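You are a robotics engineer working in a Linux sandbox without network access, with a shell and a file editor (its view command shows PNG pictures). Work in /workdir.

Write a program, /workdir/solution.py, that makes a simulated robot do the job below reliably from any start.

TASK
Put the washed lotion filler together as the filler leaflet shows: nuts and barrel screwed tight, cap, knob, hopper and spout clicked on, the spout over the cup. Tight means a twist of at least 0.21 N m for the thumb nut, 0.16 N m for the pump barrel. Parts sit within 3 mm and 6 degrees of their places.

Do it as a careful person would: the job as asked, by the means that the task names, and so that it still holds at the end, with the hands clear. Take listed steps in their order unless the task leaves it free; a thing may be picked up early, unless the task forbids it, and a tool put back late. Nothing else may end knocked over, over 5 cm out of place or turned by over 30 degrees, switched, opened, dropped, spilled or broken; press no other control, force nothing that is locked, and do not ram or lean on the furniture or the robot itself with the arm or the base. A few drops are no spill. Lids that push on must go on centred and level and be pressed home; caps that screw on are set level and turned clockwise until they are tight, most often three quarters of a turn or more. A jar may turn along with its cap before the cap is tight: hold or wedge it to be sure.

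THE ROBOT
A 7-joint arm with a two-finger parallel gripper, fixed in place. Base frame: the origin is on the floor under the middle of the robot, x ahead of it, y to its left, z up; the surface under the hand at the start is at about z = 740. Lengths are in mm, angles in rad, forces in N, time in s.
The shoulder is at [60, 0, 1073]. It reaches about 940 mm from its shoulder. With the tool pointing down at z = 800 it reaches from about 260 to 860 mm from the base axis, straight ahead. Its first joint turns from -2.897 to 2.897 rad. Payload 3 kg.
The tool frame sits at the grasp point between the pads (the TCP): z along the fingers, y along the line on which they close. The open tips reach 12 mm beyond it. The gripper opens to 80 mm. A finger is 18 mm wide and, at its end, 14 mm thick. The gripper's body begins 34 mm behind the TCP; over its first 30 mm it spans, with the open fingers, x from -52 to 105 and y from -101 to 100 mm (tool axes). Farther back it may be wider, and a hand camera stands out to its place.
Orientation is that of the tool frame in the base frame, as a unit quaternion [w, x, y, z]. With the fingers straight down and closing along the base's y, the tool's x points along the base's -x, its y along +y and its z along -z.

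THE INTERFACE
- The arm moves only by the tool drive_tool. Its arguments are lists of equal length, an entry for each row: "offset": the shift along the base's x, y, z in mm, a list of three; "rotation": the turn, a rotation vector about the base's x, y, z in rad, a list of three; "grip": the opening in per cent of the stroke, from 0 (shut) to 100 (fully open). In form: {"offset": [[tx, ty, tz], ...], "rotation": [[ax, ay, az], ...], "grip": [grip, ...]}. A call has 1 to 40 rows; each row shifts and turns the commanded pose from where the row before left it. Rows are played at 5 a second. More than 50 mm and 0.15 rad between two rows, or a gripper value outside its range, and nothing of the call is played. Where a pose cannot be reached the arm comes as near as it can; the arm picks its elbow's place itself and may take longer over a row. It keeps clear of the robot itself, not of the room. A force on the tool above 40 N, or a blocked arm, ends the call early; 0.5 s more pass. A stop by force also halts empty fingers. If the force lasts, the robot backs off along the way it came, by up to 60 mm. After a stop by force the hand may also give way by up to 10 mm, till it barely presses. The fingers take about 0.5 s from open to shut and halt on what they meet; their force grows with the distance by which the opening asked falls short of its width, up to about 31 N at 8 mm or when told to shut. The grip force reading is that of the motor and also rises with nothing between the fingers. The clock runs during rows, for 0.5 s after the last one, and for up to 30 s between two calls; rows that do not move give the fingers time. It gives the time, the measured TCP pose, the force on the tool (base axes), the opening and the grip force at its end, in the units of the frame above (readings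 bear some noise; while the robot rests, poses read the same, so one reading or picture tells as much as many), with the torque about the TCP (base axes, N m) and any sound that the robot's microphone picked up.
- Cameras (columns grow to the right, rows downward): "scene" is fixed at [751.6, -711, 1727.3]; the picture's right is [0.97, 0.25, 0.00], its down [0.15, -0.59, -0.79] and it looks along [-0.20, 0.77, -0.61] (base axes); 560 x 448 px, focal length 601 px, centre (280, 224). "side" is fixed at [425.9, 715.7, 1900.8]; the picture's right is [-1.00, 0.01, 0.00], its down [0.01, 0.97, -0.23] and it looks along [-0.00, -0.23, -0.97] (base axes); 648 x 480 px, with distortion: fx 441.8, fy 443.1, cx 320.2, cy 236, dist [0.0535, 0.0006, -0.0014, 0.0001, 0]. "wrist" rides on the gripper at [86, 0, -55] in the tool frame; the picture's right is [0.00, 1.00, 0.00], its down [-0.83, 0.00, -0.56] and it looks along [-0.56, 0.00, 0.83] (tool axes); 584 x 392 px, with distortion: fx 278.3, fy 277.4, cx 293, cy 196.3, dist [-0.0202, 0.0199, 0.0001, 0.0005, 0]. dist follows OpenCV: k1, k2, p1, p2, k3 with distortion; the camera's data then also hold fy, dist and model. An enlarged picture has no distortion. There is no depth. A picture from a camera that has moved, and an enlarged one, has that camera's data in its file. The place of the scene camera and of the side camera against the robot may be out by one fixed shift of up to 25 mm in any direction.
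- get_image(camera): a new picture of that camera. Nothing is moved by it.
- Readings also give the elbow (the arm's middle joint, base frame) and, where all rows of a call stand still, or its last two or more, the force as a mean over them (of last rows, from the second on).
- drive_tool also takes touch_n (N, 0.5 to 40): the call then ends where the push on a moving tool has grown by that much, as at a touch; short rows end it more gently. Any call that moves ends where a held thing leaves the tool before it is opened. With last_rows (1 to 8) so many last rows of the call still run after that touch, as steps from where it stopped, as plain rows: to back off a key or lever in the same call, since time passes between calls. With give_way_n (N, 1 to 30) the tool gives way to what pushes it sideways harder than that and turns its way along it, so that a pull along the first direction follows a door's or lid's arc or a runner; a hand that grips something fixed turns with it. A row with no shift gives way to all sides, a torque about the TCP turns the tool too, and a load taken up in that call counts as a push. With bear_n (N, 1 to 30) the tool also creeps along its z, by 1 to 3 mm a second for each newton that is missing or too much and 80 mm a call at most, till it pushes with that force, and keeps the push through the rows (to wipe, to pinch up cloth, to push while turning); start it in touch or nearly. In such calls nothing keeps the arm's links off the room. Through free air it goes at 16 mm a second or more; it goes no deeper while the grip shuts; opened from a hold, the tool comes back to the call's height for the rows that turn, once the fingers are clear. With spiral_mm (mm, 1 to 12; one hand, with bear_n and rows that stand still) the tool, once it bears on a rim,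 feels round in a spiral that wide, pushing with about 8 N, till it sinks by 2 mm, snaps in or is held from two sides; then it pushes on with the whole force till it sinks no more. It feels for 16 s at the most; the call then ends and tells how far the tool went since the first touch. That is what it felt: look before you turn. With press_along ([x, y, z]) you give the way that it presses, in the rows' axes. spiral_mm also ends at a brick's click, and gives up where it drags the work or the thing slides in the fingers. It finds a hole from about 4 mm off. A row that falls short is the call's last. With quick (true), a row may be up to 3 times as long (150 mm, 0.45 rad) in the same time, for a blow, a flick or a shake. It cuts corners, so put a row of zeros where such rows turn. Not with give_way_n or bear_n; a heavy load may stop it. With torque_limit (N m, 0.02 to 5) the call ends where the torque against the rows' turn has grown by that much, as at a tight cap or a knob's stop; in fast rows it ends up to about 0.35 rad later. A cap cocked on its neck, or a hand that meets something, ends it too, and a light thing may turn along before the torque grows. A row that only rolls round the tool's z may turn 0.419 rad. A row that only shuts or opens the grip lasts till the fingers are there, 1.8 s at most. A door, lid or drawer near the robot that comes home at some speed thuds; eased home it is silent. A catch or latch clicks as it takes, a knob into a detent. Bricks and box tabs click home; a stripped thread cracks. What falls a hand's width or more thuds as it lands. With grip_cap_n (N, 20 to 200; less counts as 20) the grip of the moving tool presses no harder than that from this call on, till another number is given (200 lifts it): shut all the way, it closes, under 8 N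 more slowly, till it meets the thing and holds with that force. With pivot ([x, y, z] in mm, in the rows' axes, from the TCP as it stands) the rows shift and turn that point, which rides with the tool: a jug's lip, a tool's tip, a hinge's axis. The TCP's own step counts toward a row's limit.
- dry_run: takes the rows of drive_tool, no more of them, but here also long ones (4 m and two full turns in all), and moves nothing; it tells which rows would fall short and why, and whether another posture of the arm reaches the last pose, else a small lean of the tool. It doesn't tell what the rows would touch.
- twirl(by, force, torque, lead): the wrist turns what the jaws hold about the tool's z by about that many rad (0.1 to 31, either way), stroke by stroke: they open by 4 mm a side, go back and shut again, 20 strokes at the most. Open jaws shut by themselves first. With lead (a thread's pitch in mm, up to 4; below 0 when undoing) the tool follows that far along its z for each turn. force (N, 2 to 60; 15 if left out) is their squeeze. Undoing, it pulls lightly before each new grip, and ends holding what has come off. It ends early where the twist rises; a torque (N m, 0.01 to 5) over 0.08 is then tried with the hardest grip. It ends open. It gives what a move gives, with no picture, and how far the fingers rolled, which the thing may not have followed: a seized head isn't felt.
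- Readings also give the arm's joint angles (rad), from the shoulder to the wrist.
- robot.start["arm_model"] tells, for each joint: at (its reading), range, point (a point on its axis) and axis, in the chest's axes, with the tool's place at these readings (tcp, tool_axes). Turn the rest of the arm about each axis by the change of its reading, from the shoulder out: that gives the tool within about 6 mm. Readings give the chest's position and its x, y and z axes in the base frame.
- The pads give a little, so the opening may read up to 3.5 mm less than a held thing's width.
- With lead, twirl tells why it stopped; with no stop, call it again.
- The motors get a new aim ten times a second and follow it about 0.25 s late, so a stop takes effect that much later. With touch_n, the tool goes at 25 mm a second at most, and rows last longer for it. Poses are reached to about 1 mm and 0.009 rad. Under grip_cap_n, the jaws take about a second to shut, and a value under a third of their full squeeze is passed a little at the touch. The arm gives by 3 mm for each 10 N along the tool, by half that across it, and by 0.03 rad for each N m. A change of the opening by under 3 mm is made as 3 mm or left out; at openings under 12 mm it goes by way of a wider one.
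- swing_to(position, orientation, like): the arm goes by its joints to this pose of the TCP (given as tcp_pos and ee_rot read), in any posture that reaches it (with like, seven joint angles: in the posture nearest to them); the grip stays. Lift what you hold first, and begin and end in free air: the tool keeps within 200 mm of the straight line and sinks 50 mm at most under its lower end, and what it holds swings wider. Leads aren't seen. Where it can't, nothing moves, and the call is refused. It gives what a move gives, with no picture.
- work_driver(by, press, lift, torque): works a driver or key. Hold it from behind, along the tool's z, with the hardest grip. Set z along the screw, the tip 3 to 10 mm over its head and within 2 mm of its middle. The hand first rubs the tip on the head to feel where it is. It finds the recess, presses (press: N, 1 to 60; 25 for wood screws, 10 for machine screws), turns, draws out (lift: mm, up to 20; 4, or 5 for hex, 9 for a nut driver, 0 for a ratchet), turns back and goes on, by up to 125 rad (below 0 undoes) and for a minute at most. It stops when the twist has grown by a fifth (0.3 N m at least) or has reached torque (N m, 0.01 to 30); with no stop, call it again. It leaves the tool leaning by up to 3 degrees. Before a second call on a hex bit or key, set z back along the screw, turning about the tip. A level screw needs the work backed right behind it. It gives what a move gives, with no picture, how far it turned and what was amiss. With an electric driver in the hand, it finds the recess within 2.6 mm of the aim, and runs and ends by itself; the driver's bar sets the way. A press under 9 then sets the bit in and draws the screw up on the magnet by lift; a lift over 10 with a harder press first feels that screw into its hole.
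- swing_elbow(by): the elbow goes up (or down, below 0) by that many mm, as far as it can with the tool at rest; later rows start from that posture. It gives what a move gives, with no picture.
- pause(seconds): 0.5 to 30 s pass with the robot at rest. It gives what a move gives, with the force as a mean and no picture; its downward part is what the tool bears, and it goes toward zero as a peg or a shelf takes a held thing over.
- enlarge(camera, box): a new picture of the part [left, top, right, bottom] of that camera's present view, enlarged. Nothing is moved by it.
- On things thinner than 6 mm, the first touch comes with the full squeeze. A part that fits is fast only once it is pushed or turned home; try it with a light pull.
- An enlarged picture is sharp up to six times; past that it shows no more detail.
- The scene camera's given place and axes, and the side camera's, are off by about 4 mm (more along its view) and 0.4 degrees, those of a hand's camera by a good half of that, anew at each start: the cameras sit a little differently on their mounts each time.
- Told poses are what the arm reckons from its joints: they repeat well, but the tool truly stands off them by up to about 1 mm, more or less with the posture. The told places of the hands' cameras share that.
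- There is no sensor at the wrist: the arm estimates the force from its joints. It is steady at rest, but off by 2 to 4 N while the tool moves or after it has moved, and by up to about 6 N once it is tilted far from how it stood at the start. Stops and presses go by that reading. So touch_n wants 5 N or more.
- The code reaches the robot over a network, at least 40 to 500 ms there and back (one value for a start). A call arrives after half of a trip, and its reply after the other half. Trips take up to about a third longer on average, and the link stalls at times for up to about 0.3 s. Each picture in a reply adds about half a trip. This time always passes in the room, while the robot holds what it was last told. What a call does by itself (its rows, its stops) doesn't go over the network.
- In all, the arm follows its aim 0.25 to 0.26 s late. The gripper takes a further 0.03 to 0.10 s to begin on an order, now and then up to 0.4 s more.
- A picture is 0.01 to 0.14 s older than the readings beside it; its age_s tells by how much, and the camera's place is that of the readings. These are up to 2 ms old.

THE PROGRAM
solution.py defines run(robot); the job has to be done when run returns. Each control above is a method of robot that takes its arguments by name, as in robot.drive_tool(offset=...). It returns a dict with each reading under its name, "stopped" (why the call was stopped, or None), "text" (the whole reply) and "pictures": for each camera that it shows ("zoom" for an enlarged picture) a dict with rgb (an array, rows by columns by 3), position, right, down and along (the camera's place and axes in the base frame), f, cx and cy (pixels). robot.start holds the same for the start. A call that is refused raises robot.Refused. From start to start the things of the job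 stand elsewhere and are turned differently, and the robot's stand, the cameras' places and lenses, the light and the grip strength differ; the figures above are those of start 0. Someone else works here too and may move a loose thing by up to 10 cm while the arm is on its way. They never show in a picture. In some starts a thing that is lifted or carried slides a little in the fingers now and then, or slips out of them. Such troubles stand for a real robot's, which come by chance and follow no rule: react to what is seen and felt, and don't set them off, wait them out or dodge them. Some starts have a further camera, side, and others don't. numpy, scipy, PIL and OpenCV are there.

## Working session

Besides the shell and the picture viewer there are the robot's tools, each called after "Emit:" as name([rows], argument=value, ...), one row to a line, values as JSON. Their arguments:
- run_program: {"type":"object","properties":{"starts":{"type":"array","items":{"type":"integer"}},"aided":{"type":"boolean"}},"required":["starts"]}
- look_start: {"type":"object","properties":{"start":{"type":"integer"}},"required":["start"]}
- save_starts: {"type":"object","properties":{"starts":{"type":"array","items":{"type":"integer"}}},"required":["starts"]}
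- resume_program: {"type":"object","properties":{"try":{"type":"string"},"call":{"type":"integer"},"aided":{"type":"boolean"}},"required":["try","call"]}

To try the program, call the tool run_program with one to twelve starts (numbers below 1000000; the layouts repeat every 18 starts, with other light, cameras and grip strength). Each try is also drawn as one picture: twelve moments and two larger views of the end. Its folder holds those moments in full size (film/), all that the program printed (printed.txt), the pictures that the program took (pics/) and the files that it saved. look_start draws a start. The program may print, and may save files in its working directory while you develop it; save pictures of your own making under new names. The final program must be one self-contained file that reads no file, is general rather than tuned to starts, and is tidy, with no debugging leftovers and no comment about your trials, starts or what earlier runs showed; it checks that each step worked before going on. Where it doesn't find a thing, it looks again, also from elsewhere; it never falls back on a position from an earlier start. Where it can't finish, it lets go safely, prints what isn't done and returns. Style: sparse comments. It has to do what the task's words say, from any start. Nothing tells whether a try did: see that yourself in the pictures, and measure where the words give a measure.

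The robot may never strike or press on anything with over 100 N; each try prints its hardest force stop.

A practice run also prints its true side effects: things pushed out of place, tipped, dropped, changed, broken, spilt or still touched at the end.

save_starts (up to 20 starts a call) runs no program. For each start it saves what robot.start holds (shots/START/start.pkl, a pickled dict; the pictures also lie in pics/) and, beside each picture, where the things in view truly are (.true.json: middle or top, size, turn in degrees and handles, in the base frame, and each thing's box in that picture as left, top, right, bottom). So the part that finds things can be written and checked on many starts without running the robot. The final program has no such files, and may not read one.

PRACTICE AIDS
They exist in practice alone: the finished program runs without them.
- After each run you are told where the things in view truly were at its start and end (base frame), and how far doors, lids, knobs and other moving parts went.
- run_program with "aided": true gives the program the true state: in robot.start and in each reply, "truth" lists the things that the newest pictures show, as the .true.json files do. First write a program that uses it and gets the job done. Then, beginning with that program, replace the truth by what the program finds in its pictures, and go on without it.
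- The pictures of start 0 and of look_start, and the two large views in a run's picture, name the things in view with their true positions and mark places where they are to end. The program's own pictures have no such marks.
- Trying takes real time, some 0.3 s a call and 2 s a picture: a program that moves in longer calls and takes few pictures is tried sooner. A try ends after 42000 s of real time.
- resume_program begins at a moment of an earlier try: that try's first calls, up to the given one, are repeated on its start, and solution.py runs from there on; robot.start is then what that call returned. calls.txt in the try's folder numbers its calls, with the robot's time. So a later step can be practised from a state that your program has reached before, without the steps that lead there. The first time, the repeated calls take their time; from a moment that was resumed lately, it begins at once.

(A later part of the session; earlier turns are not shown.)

```bash
cd /workdir && cat src/40_arm.py src/50_scene.py
```

```text
# ---------------------------------------------------------------- the arm

FLIP = np.diag([-1.0, 1.0, -1.0])


def camera_pose(picture):
    axes = np.array([picture["right"], picture["down"], picture["along"]], float).T
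    return pose(picture["position"], Rotation.from_matrix(axes).as_matrix())


class Chain:
    """The arm's kinematics, for many poses at once."""

    def __init__(self, start):
        model = start["arm_model"]
        chest = pose(start["chest position"], np.array(start["chest axes"], float).T)
        self.at, self.range = np.array(model["at"]), np.array(model["range"])
        self.point = apply(chest, model["point"])
        self.axis = unit(model["axis"]) @ chest[:3, :3].T
        self.tool = chest @ pose(model["tcp"], Rotation.from_matrix(np.array(model["tool_axes"]).T).as_matrix())

    def forward(self, q):
        """Tool poses, and a point and the direction of each joint's axis."""
        R, p = np.tile(np.eye(3), (len(q), 1, 1)), np.zeros((len(q), 3))
        points, axes = [], []
        for k in range(7):
            points.append(R @ self.point[k] + p)
            axes.append(R @ self.axis[k])
            R = R @ rot((q[:, k:k + 1] - self.at[k]) * self.axis[k])
            p = points[-1] - R @ self.point[k]
        T = np.tile(np.eye(4), (len(q), 1, 1))
        T[:, :3, :3], T[:, :3, 3] = R, p
        return T @ self.tool, np.stack(points, 1), np.stack(axes, 1)

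    def azimuth(self, T):
        return np.arctan2(T[..., 1, 3] - self.point[0, 1], T[..., 0, 3] - self.point[0, 0])

    def stretch(self, tools):
        """How far the wrist is from the shoulder, at the least."""
        axis = tools[..., :3, 2]
        back = self.point[0] - tools[..., :3, 3] + 207 * axis
        return np.hypot(np.sum(back * axis, axis=-1), np.linalg.norm(np.cross(back, axis), axis=-1) - 88)

    def draw_in(self, tools, stretch):
        """Shift the tool poses towards the robot until the arm is stretched no further than that."""
        for _ in range(4):
            tools[:, :3, 3] -= unit(tools[:, :3, 3] * [1, 1, 0]) * np.maximum(self.stretch(tools) - stretch, 0)[:, None]
        return tools

    def solve(self, goals):
        """Joint angles with the elbow up, and how far each posture is from its limits (< 0: no reach)."""
        azimuth = self.azimuth(goals)
        middle = self.range[6].mean()
        q = np.tile([0, 0.5, 0, 1.8, 0, 0.85, 0], (len(goals), 1))
        q[:, 0] = azimuth
        q[:, 6] = middle + wrap(azimuth - np.arctan2(-goals[:, 0, 1], goals[:, 1, 1]) - middle)
        low, high = self.range.T + [[0, 0, 0, 0.4, 0, 0, -1], [0, 0, 0, 0, 0, 0, 1]]
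        for step in range(30):
            T, points, axes = self.forward(q)
            miss = np.c_[(goals[:, :3, 3] - T[:, :3, 3]) / 400, rotvec(goals[:, :3, :3] @ T[:, :3, :3].swapaxes(1, 2))]
            J = np.concatenate([np.cross(axes, T[:, None, :3, 3] - points) / 400, axes], 2).swapaxes(1, 2)
            back = J.swapaxes(1, 2) @ np.linalg.inv(J @ J.swapaxes(1, 2) + (3e-3 if step < 20 else 2e-4) * np.eye(6))
            wish = np.zeros_like(q)
            if step < 20:
                wish[:, 2], wish[:, 4] = -0.3 * q[:, 2], -0.06 * q[:, 4]
            dq = wish + (back @ (miss - (J @ wish[..., None])[..., 0])[..., None])[..., 0]
            dq /= np.maximum(np.abs(dq).max(axis=1, keepdims=True) / 0.3, 1)
            q = np.clip(q + dq, low, high)
        room = np.minimum(q - self.range[:, 0], self.range[:, 1] - q)
        room[:, 3] = np.minimum(room[:, 3], q[:, 3] - 0.62)
        return q, np.where(np.linalg.norm(miss, axis=1) < 0.006, room.min(axis=1), -1.0)

    def links(self, q):
        """The wrist and forearm as capsules: two ends and a radius."""
        _, points, axes = self.forward(q)
        wrist, side, fore = points[:, 5], axes[:, 5], axes[:, 4]
        neck = points[:, 6] + axes[:, 6] * np.sum((wrist - points[:, 6]) * axes[:, 6], axis=1, keepdims=True)
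        return [(wrist - 8 * side, wrist + 80 * side, 57), (wrist, neck, 54), (wrist, wrist - 384 * fore, 60),
                (wrist + 80 * side, wrist + 45 * side - 200 * fore, 50)]

    def angles(self, T, q):
        """Yaw, pitch and roll of the tool, the yaw unwound as the wrist joint is."""
        a = Rotation.from_matrix(T[:3, :3] @ FLIP).as_euler("ZYX")
        near = self.azimuth(T) - q[6]
        a[0] = near + wrap(a[0] - near)
        return a


class Arm:
    def __init__(self, robot):
        self.robot, self.reading = robot, robot.start
        self.chain = Chain(robot.start)
        picture = robot.start["pictures"]["wrist"]
        self.told = inv(pose(robot.start["tcp_pos"], self.chain.tool[:3, :3])) @ camera_pose(picture)
        self.mount = self.told.copy()
        self.lens = View(picture, None, self.mount, 0.0)
        self.asked = min(float(self.reading["opening"]), 80.0)
        self.bias = np.zeros(3)
        self.aim = self.tool
        self.snaps = self.pops = 0

    @property
    def tool(self):
        w, x, y, z = self.reading["ee_rot"]
        return pose(self.bias + self.reading["tcp_pos"], Rotation.from_quat([x, y, z, w]).as_matrix())

    @property
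    def joints(self):
        return np.array(self.reading["joint angles"], float)

    @property
    def opening(self):
        return float(self.reading["opening"])

    @property
    def force(self):
        return np.array(self.reading.get("mean force", self.reading["ft_force"]), float)

    @property
    def clicks(self):
        """How many parts were heard to snap on and not to pop off again."""
        return self.snaps - self.pops

    @property
    def astray(self):
        """How far the wrist and the forearm are from where the usual posture has them."""
        links = self.chain.links(np.array([self.joints, self.chain.solve(self.tool[None])[0][0]]))
        return max(np.linalg.norm(ends[0] - ends[1]) for ends in links[3][:2])

    def call(self, name, **arguments):
        try:
            self.reading = getattr(self.robot, name)(**arguments)
        except self.robot.Refused as why:
            raise Failed(f"the robot refused {name}: {why}")
        heard = str(self.reading.get("heard"))
        self.snaps, self.pops = self.snaps + heard.count("snap"), self.pops + heard.count("pop")
        if name != "drive_tool":
            self.aim = self.tool
        return self.reading["stopped"] or ("out of reach" if "out of reach" in self.reading["text"] else None)

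    def rows(self, shifts, turns=None, rest=0, **options):
        """Play rows of shifts and turns, then rest rows; tells why it stopped early, if it did."""
        shifts = np.reshape(np.asarray(shifts, float), (-1, 3))
        turns = np.zeros_like(shifts) if turns is None else np.asarray(turns, float)
        padded = [np.vstack([part, np.zeros((rest, 3))]) for part in (shifts, turns)]
        for k in range(0, len(padded[0]), 40):
            offset, rotation = (part[k:k + 40].tolist() for part in padded)
            stopped = self.call("drive_tool", offset=offset, rotation=rotation, grip=[self.asked / 0.8] * len(offset), **options)
            if stopped:
                break
        self.reckon(shifts, turns, stopped)
        return stopped

    def reckon(self, shifts, turns, stopped):
        """Keep track of the commanded pose, from which the tool strays by its dead band and its give."""
        tool = self.tool
        if not stopped:
            for shift, turn in zip(shifts, turns):
                self.aim = shifted(turned(self.aim, turn), shift)
        elif "measured one" in stopped or "reach" in stopped or np.abs(turns).sum() > 1e-6 or not shifts.any():
            self.aim = tool
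        else:
            way = unit(shifts.sum(axis=0))
            self.aim = shifted(self.aim, way * ((tool[:3, 3] - self.aim[:3, 3]) @ way))
        log('   lag', self.miss(self.aim)[0], self.miss(self.aim)[1] * 1000, 'after', shifts[-1:], turns[-1:] * 1000) if LAG else 0  #dev

    def follow(self, path, speed=200.0, rest=1, **options):
        """Move through tool poses, starting and ending gently."""
        poses = np.array([self.aim] + list(path))
        turn = rotvec(poses[1:, :3, :3] @ poses[:-1, :3, :3].swapaxes(1, 2))
        shift = np.diff(poses[:, :3, 3], axis=0)
        cost = np.maximum(np.linalg.norm(shift, axis=1) / (speed / 5), np.linalg.norm(turn, axis=1) / 0.13) + 1e-6
        total = np.r_[0, np.cumsum(cost)]
        pace = np.ones(int(np.ceil(total[-1])) + 1 if total[-1] > 0.3 else 1)
        pace[[0, -1]] = 0.5
        marks = np.r_[0, np.cumsum(pace)] / pace.sum() * total[-1]
        k = np.clip(np.searchsorted(total, marks) - 1, 0, len(cost) - 1)
        share = ((marks - total[k]) / cost[k])[:, None]
        places, axes = poses[k, :3, 3] + share * shift[k], rot(share * turn[k]) @ poses[k, :3, :3]
        return self.rows(np.diff(places, axis=0), rotvec(axes[1:] @ axes[:-1].swapaxes(1, 2)), rest, **options)

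    def miss(self, goal):
        tool = self.tool
        return goal[:3, 3] - tool[:3, 3], rotvec(goal[:3, :3] @ tool[:3, :3].T)

    def trim(self, goal, way=-EZ, idle=EZ):
        """Arrive along way and about the axis idle, so that the dead band leaves little error across them."""
        for _ in range(3):
            near = shifted(turned(goal, idle * 0.027), -way * 4)
            shift, turn = near[:3, 3] - self.aim[:3, 3], rotvec(near[:3, :3] @ self.aim[:3, :3].T)
            n = int(max(np.linalg.norm(shift) / 15, np.linalg.norm(turn) / 0.08)) + 1
            self.rows([shift / n] * n + [way * 2] * 2, [turn / n] * n + [idle * -0.0135] * 2, rest=1)
            shift, turn = self.miss(goal)
            shift, turn = shift - way * (shift @ way), turn - idle * (turn @ idle)
            log('  trim', shift, turn * 1000)  #dev
            if np.linalg.norm(shift) < 0.55 and np.linalg.norm(turn) < 0.005:
                break
            self.aim = shifted(turned(self.aim, -0.5 * turn), -0.5 * shift)

    def lower(self, distance, touch, way=-EZ, step=5.0):
        """Go straight on; tells whether something was touched."""
        n = int(np.ceil(distance / step))
        return n > 0 and bool(self.rows([way * distance / n] * n, touch_n=touch))

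    def unload(self):
        """Take the commanded pose back to the tool, so that it presses on nothing."""
        self.rows([-self.miss(self.aim)[0] / 2] * 2, rest=2)

    def grip(self, width):
        self.asked = float(np.clip(width, 0, 80))
        self.rows([], rest=4)

    def preview(self, tool):
        """The geometry of the view that the wrist camera would have at a tool pose."""
        view = copy.copy(self.lens)
        view.tool, view.mount, view.opening = tool, self.mount, self.opening
        return view

    def picture(self, points=None, box=None):
        """An enlarged wrist picture that holds the given points. Its camera data also true up the tool's place."""
        if box is None:
            frame = self.lens.size
            pixels = np.clip(self.preview(self.tool).project(points), 0, frame)
            low, high = pixels.min(axis=0), pixels.max(axis=0)
            size = frame * np.clip(((high - low + 12) / frame).max(), 0.17, 1.0)
            low = np.clip((low + high - size) / 2, 0, frame - size)
            box = np.r_[low, low + size]
        picture = self.robot.enlarge(camera="wrist", box=[int(b) for b in box])["pictures"]["zoom"]
        view = View(picture, camera_pose(picture) @ inv(self.told), self.mount, self.opening)
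        keep_view(view, picture)  #dev
        drift = view.tool[:3, 3] - self.tool[:3, 3]
        self.bias, self.aim = self.bias + drift, shifted(self.aim, drift)
        return view
# ---------------------------------------------------------------- what is where

def kind_of(name):
    return name.split()[0]


def shape_of(name):
    return SHAPES[kind_of(name)]


def facing(views, point):
    """The three views that have the point nearest to their middle."""
    return sorted(views, key=lambda view: np.linalg.norm(view.project(point) - view.size / 2))[:3]


def knurl_down(T, view):
    """The pose of a lying barrel, turned end for end if its grey knurl is not at the bottom."""
    front = bearing(apply(inv(T), view.camera[:3, 3]))
    side = np.array([19 * heading(front + a) for a in np.linspace(-0.7, 0.7, 7)])[:, None]
    ends = [sample(view.light, view.project(apply(T, side + EZ * np.linspace(h, h + 9, 7)[:, None]))) for h in (3, 83)]
    bottom, top = (np.median(end[..., 2] / end[..., 0]) for end in ends)
    return T @ pose(EZ * 95, FLIP) if top > bottom else T


class Scene:
    """Where the parts are, which of them are built in, and where those that are missed were last."""

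    def __init__(self):
        self.places, self.built, self.last = {}, [], {}
        self.fence = np.zeros((0, 3))

    def others(self, *skip):
        return [(shape_of(name), T) for name, T in self.places.items() if name not in skip]

    def cloud(self, names):
        return np.vstack([np.zeros((0, 3))] + [apply(self.places[n], shape_of(n).skin) for n in names if n in self.places])

    @property
    def stack(self):
        return [name for name in STRIPS if name in self.built]

    def floor(self, points):
        """The height of the table, tray, base plate or stack under each point."""
        height = np.full(np.shape(points)[:-1], TABLE)
        tops = [("tray 1", (145, 160), TRAY), ("tray 2", (145, 160), TRAY), ("base", (125, 75), TABLE + PLATE)]
        for name, half, top in tops + [(name, (115, 25), TABLE + STRIPS[name][1]) for name in self.stack[-1:]]:
            if name in self.places:
                height = np.where(np.all(np.abs(apply(inv(self.places[name]), points)[..., :2]) < half, axis=-1), top, height)
        return height

    def move_base(self, T):
        change = T @ inv(self.places["base"])
        self.places.update({name: change @ self.places[name] for name in ["base"] + self.built})

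    def follow_base(self, views):
        """Move the base and what is built on it if the views show that it was pushed; tells how well it fits."""
        old, whole = self.places["base"], Shape().add(SHAPES["base"], np.zeros(3))
        for name in self.stack:
            whole.add(SHAPES[name], np.array([0, ROW_Y, STRIPS[name][0]]))
        others, views = self.others("base", *self.stack, *FIXTURES), facing(views, old[:3, 3])
        score = judge(whole, old, views, others).score
        fit = max((fit_shape(whole, old, views, (5, 5, 0.3, 0, 0, 0.03), others, (*wide, 3, 1.5, 0.8, 0.5))
                   for wide in ((), (9, 5))), key=lambda fit: fit.score)
        log('  base', f'{score:.2f} -> {fit.score:.2f}', (inv(old) @ fit.T)[:3, 3], f'{np.degrees(bearing((inv(old) @ fit.T)[:3, 0])):.2f}')  #dev
        if fit.score > max(score + 0.06, 0.6):
            self.move_base(fit.T)
        return max(score, fit.score)

    def locate(self, name, T, views, sag=0.3):
        """Fit a loose part: as resting on what is under it, unless it fits better propped up."""
        kind, shape = kind_of(name), shape_of(name)
        middle = apply(T, shape.balance)
        others = [(s, at) for s, at in self.others(name, "rails") if np.linalg.norm(at[:2, 3] - middle[:2]) < 300]
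        views = [view for view in facing(views, middle) if view.inside(view.project(middle), -100)]
        reach = (5, 3, 1.5, 0.8, 0.5)
        if kind == "barrel" and abs(T[2, 2]) < 0.5 and views:
            T = knurl_down(T, views[0])
        if kind in ("base", "tray"):
            return fit_shape(shape, shifted(T, EZ * (TABLE - T[2, 3])), views, (5, 5, 0.3, 0, 0, 0.05), others, reach)
        if apply(T, shape.skin)[:, 2].min() > TABLE + PLATE + 8:
            return fit_shape(shape, T, views, (1.5, 1.5, 1.5, 0.05, 0.05, 0.1), others, reach, centre=T[:3, 3])
        floors = [self.floor(middle)] + [TRAY + 8] * (kind in ("gasket", "cover"))
        fits = [fit_shape(shape, shape.rested(T, floor), views, (5, 5, sag, 0, 0, 0.05), others, reach) for floor in floors]
        best = max(fits, key=lambda fit: fit.score)
        starts = [T] + [turned(best.T, heading(a) * 0.3, middle) for a in np.arange(4) * np.pi / 2
                        if 0.35 < best.score < 0.8 and kind not in STRIPS]
        free = max((fit_shape(shape, at, views, (5, 5, 3, 0.15, 0.15, 0.05), others, reach, hop=4.0 * (at is T and best.score > 0.35))
                    for at in starts), key=lambda fit: fit.score)
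        skin = apply(free.T, shape.skin)
        return free if free.score > best.score + 0.04 and (skin[:, 2] - self.floor(skin)).min() > -3.5 else best

    def overlaps(self, name, T):
        """Whether a part at T would share its room with one that is already known."""
        shape = shape_of(name)
        if kind_of(name) == "tray":
            return self.floor(T[:3, 3]) > TABLE
        for other, at in self.places.items():
            if other not in FIXTURES and np.linalg.norm(at[:2, 3] - T[:2, 3]) < 250:
                for a, b, between in ((shape, shape_of(other), inv(at) @ T), (shape_of(other), shape, inv(T) @ at)):
                    if np.mean(b.distance(apply(between, a.middle + 0.75 * (a.skin[::3] - a.middle))) < 0) > 0.2:
                        return True
        return False

    def search(self, name, pictures, usual):
        """The score and pose of the best match for a part among the known ones."""
        kind, shape, best = kind_of(name), shape_of(name), (0.0, None)
        levels = [TRAY + 4 * (kind in STRIPS)] + [TABLE + STRIPS[top][1] for top in self.stack[-1:]]
        for pattern, level in itertools.product(patterns(kind, usual), [TABLE] if kind in ("base", "tray") else levels):
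            peaks = []
            for T, tinted, promise in itertools.islice(pattern.peaks(pictures, level), 12):
                lift = (self.floor(apply(T, shape.balance)) - level) * (level > TABLE)
                if abs(lift) < 12 and not self.overlaps(name, shifted(T, EZ * lift)):
                    peaks.append((shifted(T, EZ * max(lift, 0)), tinted, promise))
            for T, tinted, promise in peaks[:3]:
                if promise < 0.6 * best[0]:
                    break
                fit = self.locate(name, T, [picture.view for picture in pictures])
                away = np.linalg.norm((T - self.last.get(name, T))[:2, 3])
                score = fit.score * min(tinted + 0.15, 1) * min(0.5 + fit.seen, 1) * np.interp(away, (200, 600), (1, 0.72))
                log('     try', name, show(fit.T), f'{fit.score:.2f} {tinted:.2f} {fit.seen:.2f}') if VERBOSE else 0  #dev
                if score > best[0] and not self.overlaps(name, fit.T):
                    best = (score, fit.T)
        return best

    def find(self, names, views):
        """Search the views for the named parts; tells which of them are not to be seen."""
        pictures, doubtful = [Features(view) for view in views], []
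        self.last.update({name: self.places.pop(name) for name in names if name in self.places})
        for name in names:
            score, T = self.search(name, pictures, usual=True)
            if score > 0.7:
                self.places[name] = T
            else:
                doubtful.append(name)
        for name in doubtful:
            (score, T), (fallen, other) = (self.search(name, pictures, usual) for usual in (True, False))
            if max(score, fallen - 0.06) > 0.5:
                self.places[name] = T if score > fallen - 0.06 else other
            log('  doubtful', name, f'{score:.2f} {fallen:.2f}', show(self.places[name]) if name in self.places else None)  #dev
        return [name for name in names if name not in self.places]

    def furnish(self):
        """Add what is fixed to the trays, and a fence before the things that stand behind them."""
        trays = [self.places[name] for name in FIXTURES[:2]]
        strips = self.cloud(STRIPS).mean(axis=0)
        trays.sort(key=lambda T: np.linalg.norm(T[:3, 3] - strips))
        middle, along = (trays[0][:3, 3] + trays[1][:3, 3]) / 2, unit((trays[1][:3, 3] - trays[0][:3, 3]) * [1, 1, 0])
        out = np.cross(EZ, along) * np.sign(np.cross(EZ, along) @ middle)
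        self.places["rails"] = trays[0]
        self.places["rack"] = turned(trays[1], EZ * np.pi * (trays[1][:3, 1] @ out < 0))
        boards = [(s, 270 + 0.3 * h, h) for s in range(-700, 701, 20) for h in range(0, 340, 20)]
        basket = itertools.product(range(0, 221, 20), range(180, 281, 20), (30, 50, 70))
        cloth = itertools.product(range(-180, 0, 20), range(220, 281, 20), (20, 40))
        self.fence = middle + np.array([*boards, *basket, *cloth]) @ [along, out, EZ]

    def visible(self, points, eye, skip):
        """The share of the points that an eye sees past the other parts."""
        hidden = np.zeros(len(points), bool)
        for shape, T in self.others(*skip, *FIXTURES):
            if np.linalg.norm(T[:2, 3] - points[0, :2]) < 260:
                hidden |= shape.hides(apply(inv(T), points), apply(inv(T), eye))
        return 1 - hidden.mean()

    def free_spots(self, name, radius):
        """Up to three places on the trays, within easy reach, where a part can be put down."""
        spots = np.array([apply(self.places[tray], [x, y, 5]) for tray in FIXTURES[:2]
                          for x in range(-105, 106, 15) for y in range(-120, 121, 15)])
        points = self.cloud(other for other in self.places if other != name)
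        clear, open_air = (cKDTree(p[:, :2]).query(spots[:, :2])[0] for p in (points, points[points[:, 2] > TRAY + 35]))
        merit = 3 * np.minimum(clear, radius + 15) + 0.5 * np.minimum(open_air, 220)
        merit -= 0.5 * np.maximum(np.abs(np.linalg.norm(spots[:, :2], axis=1) - 580) - 70, 0)
        chosen = []
        for k in np.argsort(-merit):
            if len(chosen) < 3 and clear[k] > radius + 3 and all(np.linalg.norm(spots[k] - spot) > 90 for spot in chosen):
                chosen.append(spots[k])
        return chosen
```

```bash
cd /workdir && cat src/60_plan.py
```

```text
# ---------------------------------------------------------------- room to move

ROOMY = 25.0


class Boxes:
    def __init__(self, rows):
        low, high = (np.array([row[k] for row in rows], float) for k in (0, 1))
        middle, half = (low + high) / 2, (high - low) / 2
        axes = rot([EY * (row[2] if len(row) > 2 else 0.0) for row in rows]).swapaxes(1, 2)
        signs = np.array(list(itertools.product((-1, 1), repeat=3)))
        self.corners = (middle[:, None] + (signs * half[:, None]) @ axes).reshape(-1, 3)
        self.low, self.high = self.corners.min(axis=0)[:, None] - ROOMY, self.corners.max(axis=0)[:, None] + ROOMY
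        self.axes, self.middle, self.half = axes, axes @ middle[..., None], half[..., None]

    def distance(self, points, T=np.eye(4)):
        """The least distance of the points from the boxes laid at the pose T, up to ROOMY."""
        local = T[:3, :3].T @ points.T - (T[:3, 3] @ T[:3, :3])[:, None]
        local = local[:, np.all((local > self.low) & (local < self.high), axis=0)]
        d = np.abs(self.axes @ local - self.middle) - self.half
        return float((np.sqrt((np.maximum(d, 0) ** 2).sum(axis=1)) + np.minimum(d.max(axis=1), 0)).min(initial=ROOMY))


HAND_BOXES = Boxes(HAND)


def least(values, need):
    """The least of the values, or minus infinity as soon as one is less than is needed."""
    lowest = ROOMY
    for value in values:
        if value < need:
            return -np.inf
        lowest = min(lowest, value)
    return lowest


@functools.lru_cache(None)
def finger_boxes(opening, solid=False):
    """Both fingers at an opening; if solid, with the gap between them filled."""
    rows = [((a[0], 0 if solid else a[1] + opening / 2, a[2]), (b[0], b[1] + opening / 2, b[2])) for a, b in FINGER]
    return Boxes(rows + [((a[0], -b[1], a[2]), (b[0], -a[1], b[2])) for a, b in rows])


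# ---------------------------------------------------------------- holds

TOP_LEANS = (0, -0.2, 0.2, -0.33, 0.33, -0.46, 0.46, -0.6, 0.6)
SIDE_LEANS = (0.72, 0.82, 0.95, 1.1, 1.3, 1.57, 1.85, 2.2, 2.4)
# For holds from the top: the width between the pads, and the heights of the grasp point, the best first.
TOP = {"block": (50, 22, 28), "valve": (12, 32.5), "gasket": (50, 9), "cover": (28.2, 24.8), "nut": (29.4, 15, 19.5),
       "barrel": (38, 86, 95), "piston": (10, 128), "cap": (45, 18, 21), "collar": (24, 18), "knob": (32, 21, 25.5),
       "cup": (52, 22, 25), "hopper": (58, 102, 110), "lid": (18, 28)}
# The same for holds from the side.
SIDE = {"valve": (12, 21), "nut": (29.4, 11), "barrel": (38, 62, 45, 78, 28), "piston": (10, 40, 70), "cap": (45, 9),
        "collar": (24, 8), "knob": (32, 17.5), "cup": (52, 11), "hopper": (58, 70, 88, 54), "lid": (18, 22), "spout": (24, 19)}
TUBE = pose(EZ * 62.1, rot(EX * np.pi / 2))
# How much wider than a part the fingers may open beside it, and the merit of that.
PLAY = ((12, 1.0), (7, 0.7), (4.5, 0.4))


class Hold:
    """The tool's pose in a part's frame, the width between the pads there, and the openings to come and go with."""

    def __init__(self, T, width, openings, merit):
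        self.T, self.width, self.openings, self.merit = T, width, openings, merit
        self.can_press = np.linalg.norm(T[:2, 3]) < 15


class Grasp:
    """A hold as it is taken at one place: with the part's turn about its axis, and with one opening."""

    def __init__(self, hold, spin, opening):
        self.hold, self.spin, self.opening = hold, spin, opening


def fitting(kind, width, tools, merit):
    """Holds at those of the tool poses that the hand can take without meeting the part itself."""
    found = []
    for T in tools:
        skin = apply(inv(T), SHAPES[kind].skin)
        swept = np.vstack([skin + EZ * back for back in range(0, 61, 12)])
        openings = [(width + play, share) for play, share in PLAY if finger_boxes(width + play).distance(swept) > 1.5]
        if openings and HAND_BOXES.distance(swept) > 3 and finger_boxes(width).distance(skin) > -1.5:
            found.append(Hold(T, width, openings, merit))
    return found


def top_holds(kind, along=0.0, merit=1.0):
    width, *heights = (50, 13) if kind == "cover" and along else TOP[kind]
    found = []
    for rank, height in enumerate(heights):
        tools = [pose([along, 0, height - 12 + 12 * np.cos(lean) + 9 * abs(np.sin(lean))], fingers_down(spin, lean))
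                 for lean in TOP_LEANS for spin in ((0, np.pi) if kind == "cover" else (0,))]
        found += fitting(kind, width, tools, merit * 0.6 ** rank)
    return found


def from_side(height, back, spins, leans):
    """Tool poses at a round bar along z, the camera on either side."""
    return [backed(pose(EZ * height, fingers_down(spin + turn, side * lean)), back)
            for spin in spins for lean in leans for side, turn in ((1, 0), (-1, np.pi))]


@functools.lru_cache(None)
def holds(kind):
    """All the ways to hold a part, but for turns that leave it looking the same; straight from the top first."""
    found = top_holds(kind) if kind in TOP else []
    for along in {"block": (-18, 18), "gasket": (-25, 25, -45, 45, -65, 65)}.get(kind, ()):
        found += top_holds(kind, along, 0.65 - abs(along) / 200)
    width, *heights = SIDE.get(kind, (0,))
    spins = 0.1 + np.r_[np.arange(12) * np.pi / 6, -0.2, np.pi - 0.2] if kind == "spout" else (0,)
    for rank, height in enumerate(heights):
        for back, share in ((6, 1.0), (8, 0.6)) if width < 35 else ((0, 1.0), (6, 0.7)):
            found += fitting(kind, width, from_side(height, back, spins, SIDE_LEANS), (0.9 - 0.1 * rank) * share)
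    for along, merit in ((20, 0.5), (32, 0.5), (50, 0.4)) if kind == "spout" else ():
        above = from_side(along, -3, -np.pi / 2 + np.array([0, -0.3, 0.3]), np.pi / 2 + np.r_[TOP_LEANS, -0.8, 0.8])
        flat = from_side(along, 7, (0, np.pi), np.pi / 2 + np.array([-0.4, -0.1, 0.2]))
        found += fitting(kind, 9, TUBE @ np.array(above), merit) + fitting(kind, 9, TUBE @ np.array(flat), 0.6 * merit)
    return found


def spins_of(kind, T):
    """The turns about its own axis that leave a part looking the same; the first has its y level."""
    count = SYMMETRY[kind]
    first = np.arctan2(T[2, 1], T[2, 0]) if count > 2 else 0.0
    return np.array([pose(R=rot(EZ * (first + 2 * np.pi * k / count))) for k in range(count)])


def ease(tools):
    """From 1 for fingers straight down to 0 for poses that put the hand into the table."""
    tilt = np.arccos(np.clip(-tools[..., 2, 2], -1, 1))
    lowest = (tools[..., 2, :3] @ HAND_BOXES.corners.T).min(axis=-1) + tools[..., 2, 3]
    return (1 - 0.45 * tilt) * (1 - 0.6 * np.abs(tools[..., 2, 1])) * (tilt < 1.4) * (lowest > TABLE + 6)


class Site:
    """A place where a part is taken or left.

    The part enters it at the height rise and is let go at the height rest: once it touches, or else
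    in the air if it is to fall. The pose is in the frame of the target, if there is one. Where the
    part is to be pressed on, it is best held near its axis. If need be, the fingers may brush what
    lies beside a part that is taken.
    """

    def __init__(self, local, target=None, rise=10.0, rest=0.0, fall=False, press=False, brush=False):
        self.local, self.target, self.rise, self.rest = local, target, rise, rest
        self.fall, self.press, self.brush = fall, press, brush

    def at(self, scene, height=0.0):
        return shifted(scene.places[self.target] @ self.local if self.target else self.local, EZ * height)


class Planner:
    """Chooses holds and ways that have room."""

    def __init__(self, arm, scene):
        self.arm, self.chain, self.scene = arm, arm.chain, scene
        self.shunned = []

    def points(self, skip, near):
        """Points on everything but the named parts, and those of them that the hand can meet at the given places."""
        points = np.vstack([self.scene.cloud(name for name in self.scene.places if name not in skip), self.scene.fence])
        return points, points[np.all((points > near.min(axis=0) - 220) & (points < near.max(axis=0) + 220), axis=1)]

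    def hand_room(self, tool, close, known, load=None):
        """The clearance of the hand and its load; it counts threefold from what is known exactly."""
        room = min(HAND_BOXES.distance(close, tool), 3 * HAND_BOXES.distance(known, tool),
                   apply(tool, HAND_BOXES.corners)[:, 2].min() - TRAY)
        if load is not None:
            shape, T = load[0], tool @ load[1]
            inner = apply(inv(T), np.vstack([close, known]))
            inner = inner[np.all(np.abs(inner - shape.middle) < np.ptp(shape.skin, axis=0) / 2 + ROOMY, axis=1)]
            room = min(room, shape.distance(inner).min() if len(inner) else ROOMY, apply(T, shape.skin)[:, 2].min() - TRAY)
        return room

    def finger_room(self, tool, points, fingers):
        tips = apply(tool, fingers.corners)
        return min(fingers.distance(points, tool), 3 * (tips[:, 2] - self.scene.floor(tips)).min())

    def arm_room(self, joints, points):
        """The clearance of the wrist and forearm in each posture."""
        room = np.full(len(joints), ROOMY)
        for starts, ends, radius in self.chain.links(joints):
            lowest = np.minimum(starts[:, 2], ends[:, 2]) - radius - 4
            room = np.minimum(room, lowest - TRAY - 4)
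            tall = points[points[:, 2] > lowest.min(initial=9999) - ROOMY].T
            for k, (a, b) in enumerate(zip(starts, ends) if tall.size else ()):
                d = tall - a[:, None]
                d -= np.outer(b - a, np.clip((b - a) @ d / max((b - a) @ (b - a), 1e-6), 0, 1))
                room[k] = min(room[k], np.sqrt((d * d).sum(axis=0).min()) - radius - 4)
        return room

    def rate(self, tools, openings, skip=(), target=None, rises=(), backs=(), watch=None, load=None, brush=False, need=3):
        """The merit of each tool pose with the poses above and behind it that lead there (0 if it won't do), and its opening.

        Each pose has a list of openings to choose from, with their merits.
        """
        tools = np.array(tools)
        merit, opened = ease(tools) * (self.chain.stretch(tools) < 720), np.zeros(len(tools))
        points, close = self.points((*skip, target), tools[:, :3, 3])
        known, ways, rooms = self.scene.cloud([target]), {}, {}
        around = np.vstack([close, known])
        around = around[np.all((around > tools[:, :3, 3].min(axis=0) - 150) & (around < tools[:, :3, 3].max(axis=0) + 150), axis=1)]
        for k in np.flatnonzero(merit):
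            way = [tools[k]] + [shifted(tools[k], EZ * d) for d in rises] + [backed(tools[k], d) for d in backs]
            rooms[k] = least((self.hand_room(tool, close, known, load) for tool in way), need)
            best = 0.0
            for opening, share in openings[k] if rooms[k] > 0 else ():
                if share > best:
                    room = least((self.finger_room(tool, around, finger_boxes(round(opening))) for tool in way), -2 if brush else 0.8)
                    share *= np.interp(room, (-2.1, -2, 0.7, 0.8, 4), (0, 0.03, 0.12, 0.36, 1))
                    best, opened[k] = max((best, opened[k]), (share, opening))
            merit[k] *= best
            if best:
                ways[k] = np.array(way)
        if not ways:
            return merit, opened
        joints, reach = self.chain.solve(np.concatenate(list(ways.values())))
        for (k, way), q, slack in zip(ways.items(), np.split(joints, len(ways)), reach.reshape(len(ways), -1).min(axis=1)):
            room = min(rooms[k], self.arm_room(q, np.vstack([points, known])).min()) if slack > 0 else 0
            merit[k] *= (room >= 3) * min(room / 15, 1) * min(0.3 + 2 * slack, 1) * (1 - 0.02 * abs(q[0, 6]))
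            if watch is not None and merit[k]:
                merit[k] *= 0.3 + 0.7 * self.scene.visible(watch, (way[-1] @ self.arm.mount)[:3, 3], skip)
            for bad in self.shunned:
                between = inv(bad) @ way
                if np.linalg.norm(between[:, :3, 3], axis=1).min() < 15 and np.linalg.norm(rotvec(between[0, :3, :3])) < 0.35:
                    merit[k] *= 0.4
        return merit, opened

    def merits(self, tools, opening, *args, **options):
        return self.rate(tools, [[(opening, 1.0)]] * len(tools), *args, **options)[0] if tools else np.zeros(0)

    def grade(self, name, site, options):
        """The merit and the best grasp for each of the holds at a site."""
        T = site.at(self.scene, site.rest)
        spins = spins_of(kind_of(name), T)
        merit, opened = (a.reshape(len(options), -1) for a in self.rate(
            np.concatenate([T @ spins @ hold.T for hold in options]), [hold.openings for hold in options for _ in spins],
            [name], site.target, (site.rise - site.rest + 20,), (25, 50, 75), apply(T, shape_of(name).edges[::5, :3]),
            brush=site.brush))
        merit[[site.press and not hold.can_press for hold in options]] *= 0.3
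        return merit.max(axis=1), [Grasp(hold, spins[k], row[k]) for hold, k, row in zip(options, merit.argmax(axis=1), opened)]

    def stopovers(self, name, seat):
        """Sites where a part can be left for a new hold."""
        kind, sites = kind_of(name), []
        for pattern in () if kind in STRIPS else patterns(kind, True) + patterns(kind, False)[:1]:
            up = pattern.rest[2, 2]
            if abs(up) < 0.9 or (up > 0 and kind != "spout"):
                radius = np.linalg.norm(apply(pattern.rest, SHAPES[kind].skin)[:, :2], axis=1).max()
                sites += [Site(pose(spot, rot(EZ * k * np.pi / 6)) @ pattern.rest)
                          for spot in self.scene.free_spots(name, radius) for k in range(1 if up > 0.9 else 12)]
        if kind == "spout" and seat:
            sites += [Site(turned(seat.local, EZ * k * np.pi / 6), seat.target, seat.rise, seat.rest + 2, fall=True)
                      for k in range(-1, 8)]
        return sites

    def next_move(self, name, seat):
        """The next move of a part towards its seat, or without a seat to any free place, and the merit of the whole way.

        The cheapest chain of sites is taken with hopeful merits, which are checked until all on it are true ones.
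        """
        kind, options = kind_of(name), holds(kind_of(name))
        sites = [Site(self.scene.places[name], rise=15.0, brush=True)] + [seat] * bool(seat) + self.stopovers(name, seat)
        to_go = np.array([0.0 if site is seat else np.inf if seat or not k else 3 - 3 * site.local[2, 2] for k, site in enumerate(sites)])
        tools, worth = np.array([hold.T for hold in options]), np.array([hold.merit for hold in options])
        places = [site.at(self.scene, site.rest) for site in sites]
        merit = np.array([ease(T @ spins_of(kind, T)[:, None] @ tools).max(axis=0) for T in places])
        merit[1:] *= 0.75
        links, grasps = np.array([(worth * row * merit).max(axis=1) for row in merit]), {}
        while True:
            cost = 4 + 1 / np.maximum(links, 1e-9)
            totals = [to_go]
            for _ in range(4):
                totals.append(np.minimum((cost + totals[-1]).min(axis=1), totals[-1]))
            if totals[-1][0] > 250:
                log('plan', name, 'merit 0.00 seat None')  #dev
                return 0.0, None
            chain = [0]
            for total in totals[-2::-1]:
                if len(chain) == 1 or to_go[chain[-1]] == np.inf:
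                    chain.append(int(np.argmin(cost[chain[-1]] + total)))
            legs = [(a, b, np.argsort(-worth * merit[a] * merit[b], kind="stable")) for a, b in zip(chain, chain[1:])]
            unsure = [(site, order) for a, b, order in legs for site in (a, b) if (site, order[0]) not in grasps]
            if not unsure:
                break
            site, order = min(unsure, key=lambda pair: pair[0])
            batch = [k for k in order[:12] if (site, k) not in grasps][:4 if SYMMETRY[kind] > 2 else 12]
            merit[site, batch], found = self.grade(name, sites[site], [options[k] for k in batch])
            grasps.update(zip(((site, k) for k in batch), found))
            links[site] = links[:, site] = (worth * merit[site] * merit).max(axis=1)
        goal, k = chain[1], legs[0][2][0]
        log('plan', name, f'merit {1 / (totals[-1][0] - 4):.2f}', 'seat' if sites[goal] is seat else f'via {sites[goal].target} ' + show(places[goal]), (options[k].T[:3, 3], round(float(np.arccos(-options[k].T[2, 2])), 2), [float(grasps[s, k].opening - options[k].width) for s in (0, goal)], [round(float(links[a, b]), 2) for a, b, _ in legs]))  #dev
        return 1 / (totals[-1][0] - 4), (grasps[0, k], sites[goal], grasps[goal, k])

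    def obstacles(self, name, site, movable):
        """The fewest of the movable parts that keep the hand from a good hold on a part at a site."""
        T, options = site.at(self.scene, site.rest), holds(kind_of(name))
        spins = spins_of(kind_of(name), T)
        tools = np.concatenate([T @ spins @ hold.T for hold in options])
        chosen = np.argsort(-ease(tools) * np.repeat([hold.merit for hold in options], len(spins)))[:120]
        openings = [options[k // len(spins)].openings for k in chosen]
        near = [other for other in movable if other != name and np.linalg.norm(self.scene.places[other][:2, 3] - T[:2, 3]) < 260]
        free, *singly = (self.rate(tools[chosen], openings, {name, *near} - {kept}, site.target, backs=(25, 50, 75))[0]
                         for kept in [None] + near)
        blocks = np.reshape(singly, (len(near), len(chosen))) < 0.45 * free
        return list(itertools.compress(near, blocks[:, np.argmax(free * 0.3 ** blocks.sum(axis=0))]))

    def route(self, goal, opening, load):
        """The lowest way to the goal that has room, in three legs: up, across and down."""
        chain, start, fingers = self.chain, self.arm.tool, finger_boxes(round(opening), True)
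        first, last = chain.angles(start, self.arm.joints), chain.angles(goal, chain.solve(goal[None])[0][0])
        a, b = start[:3, 3], goal[:3, 3]
        span = np.linalg.norm((b - a)[:2])
        t = np.linspace(0, 1, int(max(span / 15, np.abs(last - first).max() / 0.1)) + 3)[:, None]
        bulge = np.abs(np.sin(np.pi * t)) ** 0.6
        line = (a + t * (b - a)) * [1, 1, 0]
        radius = np.linalg.norm(line, axis=1, keepdims=True)
        stretch = max(700, chain.stretch(start), chain.stretch(goal))
        points, _ = self.points((), line)

        def clear(way, need):
            rooms = (min(self.hand_room(tool, points, points[:0], load), self.finger_room(tool, points, fingers)) for tool in way)
            return least(rooms, need) > 0

        lowest = max(min(a[2], b[2]), TABLE + 165 if load is None and span > 60 else 0)
        for height in np.arange(lowest, max(lowest + 1, 1200), 20):
            tops = np.maximum([a[2], b[2]], height)
            up, down = (np.array([shifted(T, EZ * d) for d in np.linspace(0, top - T[2, 3], int((top - T[2, 3]) / 20 + 1.95))])
                        for T, top in zip((start, goal), tops))
            up, down = chain.draw_in(up, stretch), chain.draw_in(down, stretch)
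            aside = [tool for leg in (up, down) for tool in leg if np.linalg.norm(tool[:2, 3] - leg[0, :2, 3]) > 3]
            for upright, pull in ((0, 0), (0, 40), (1, 0), (1, 50), (1, 120)) if clear(aside, 3) else ():
                way = np.tile(np.eye(4), (len(t), 1, 1))
                way[:, :3, 3] = unit(line) * np.maximum(radius - pull * bulge, min(radius[0], radius[-1], 430))
                way[:, 2, 3] = np.linspace(*tops, len(t))
                angles = first + t * (last - first)
                azimuth = chain.azimuth(way)[:, None]
                angles[:, :1] += azimuth - azimuth[0] - t * (azimuth[-1] - azimuth[0])
                angles[:, 1:] *= 1 - upright * bulge
                way[:, :3, :3] = Rotation.from_euler("ZYX", angles).as_matrix() @ FLIP
                joints, reach = chain.solve(chain.draw_in(way, stretch))
                if reach[1:].min() > -0.06 and np.abs(np.diff(joints, axis=0)).max() < 0.45:
                    if clear(way, 17) and self.arm_room(joints, points).min() > 17:
                        return up[1:], way[1:], down[-2::-1]
                    break
        raise Failed("there is no way with room")
```

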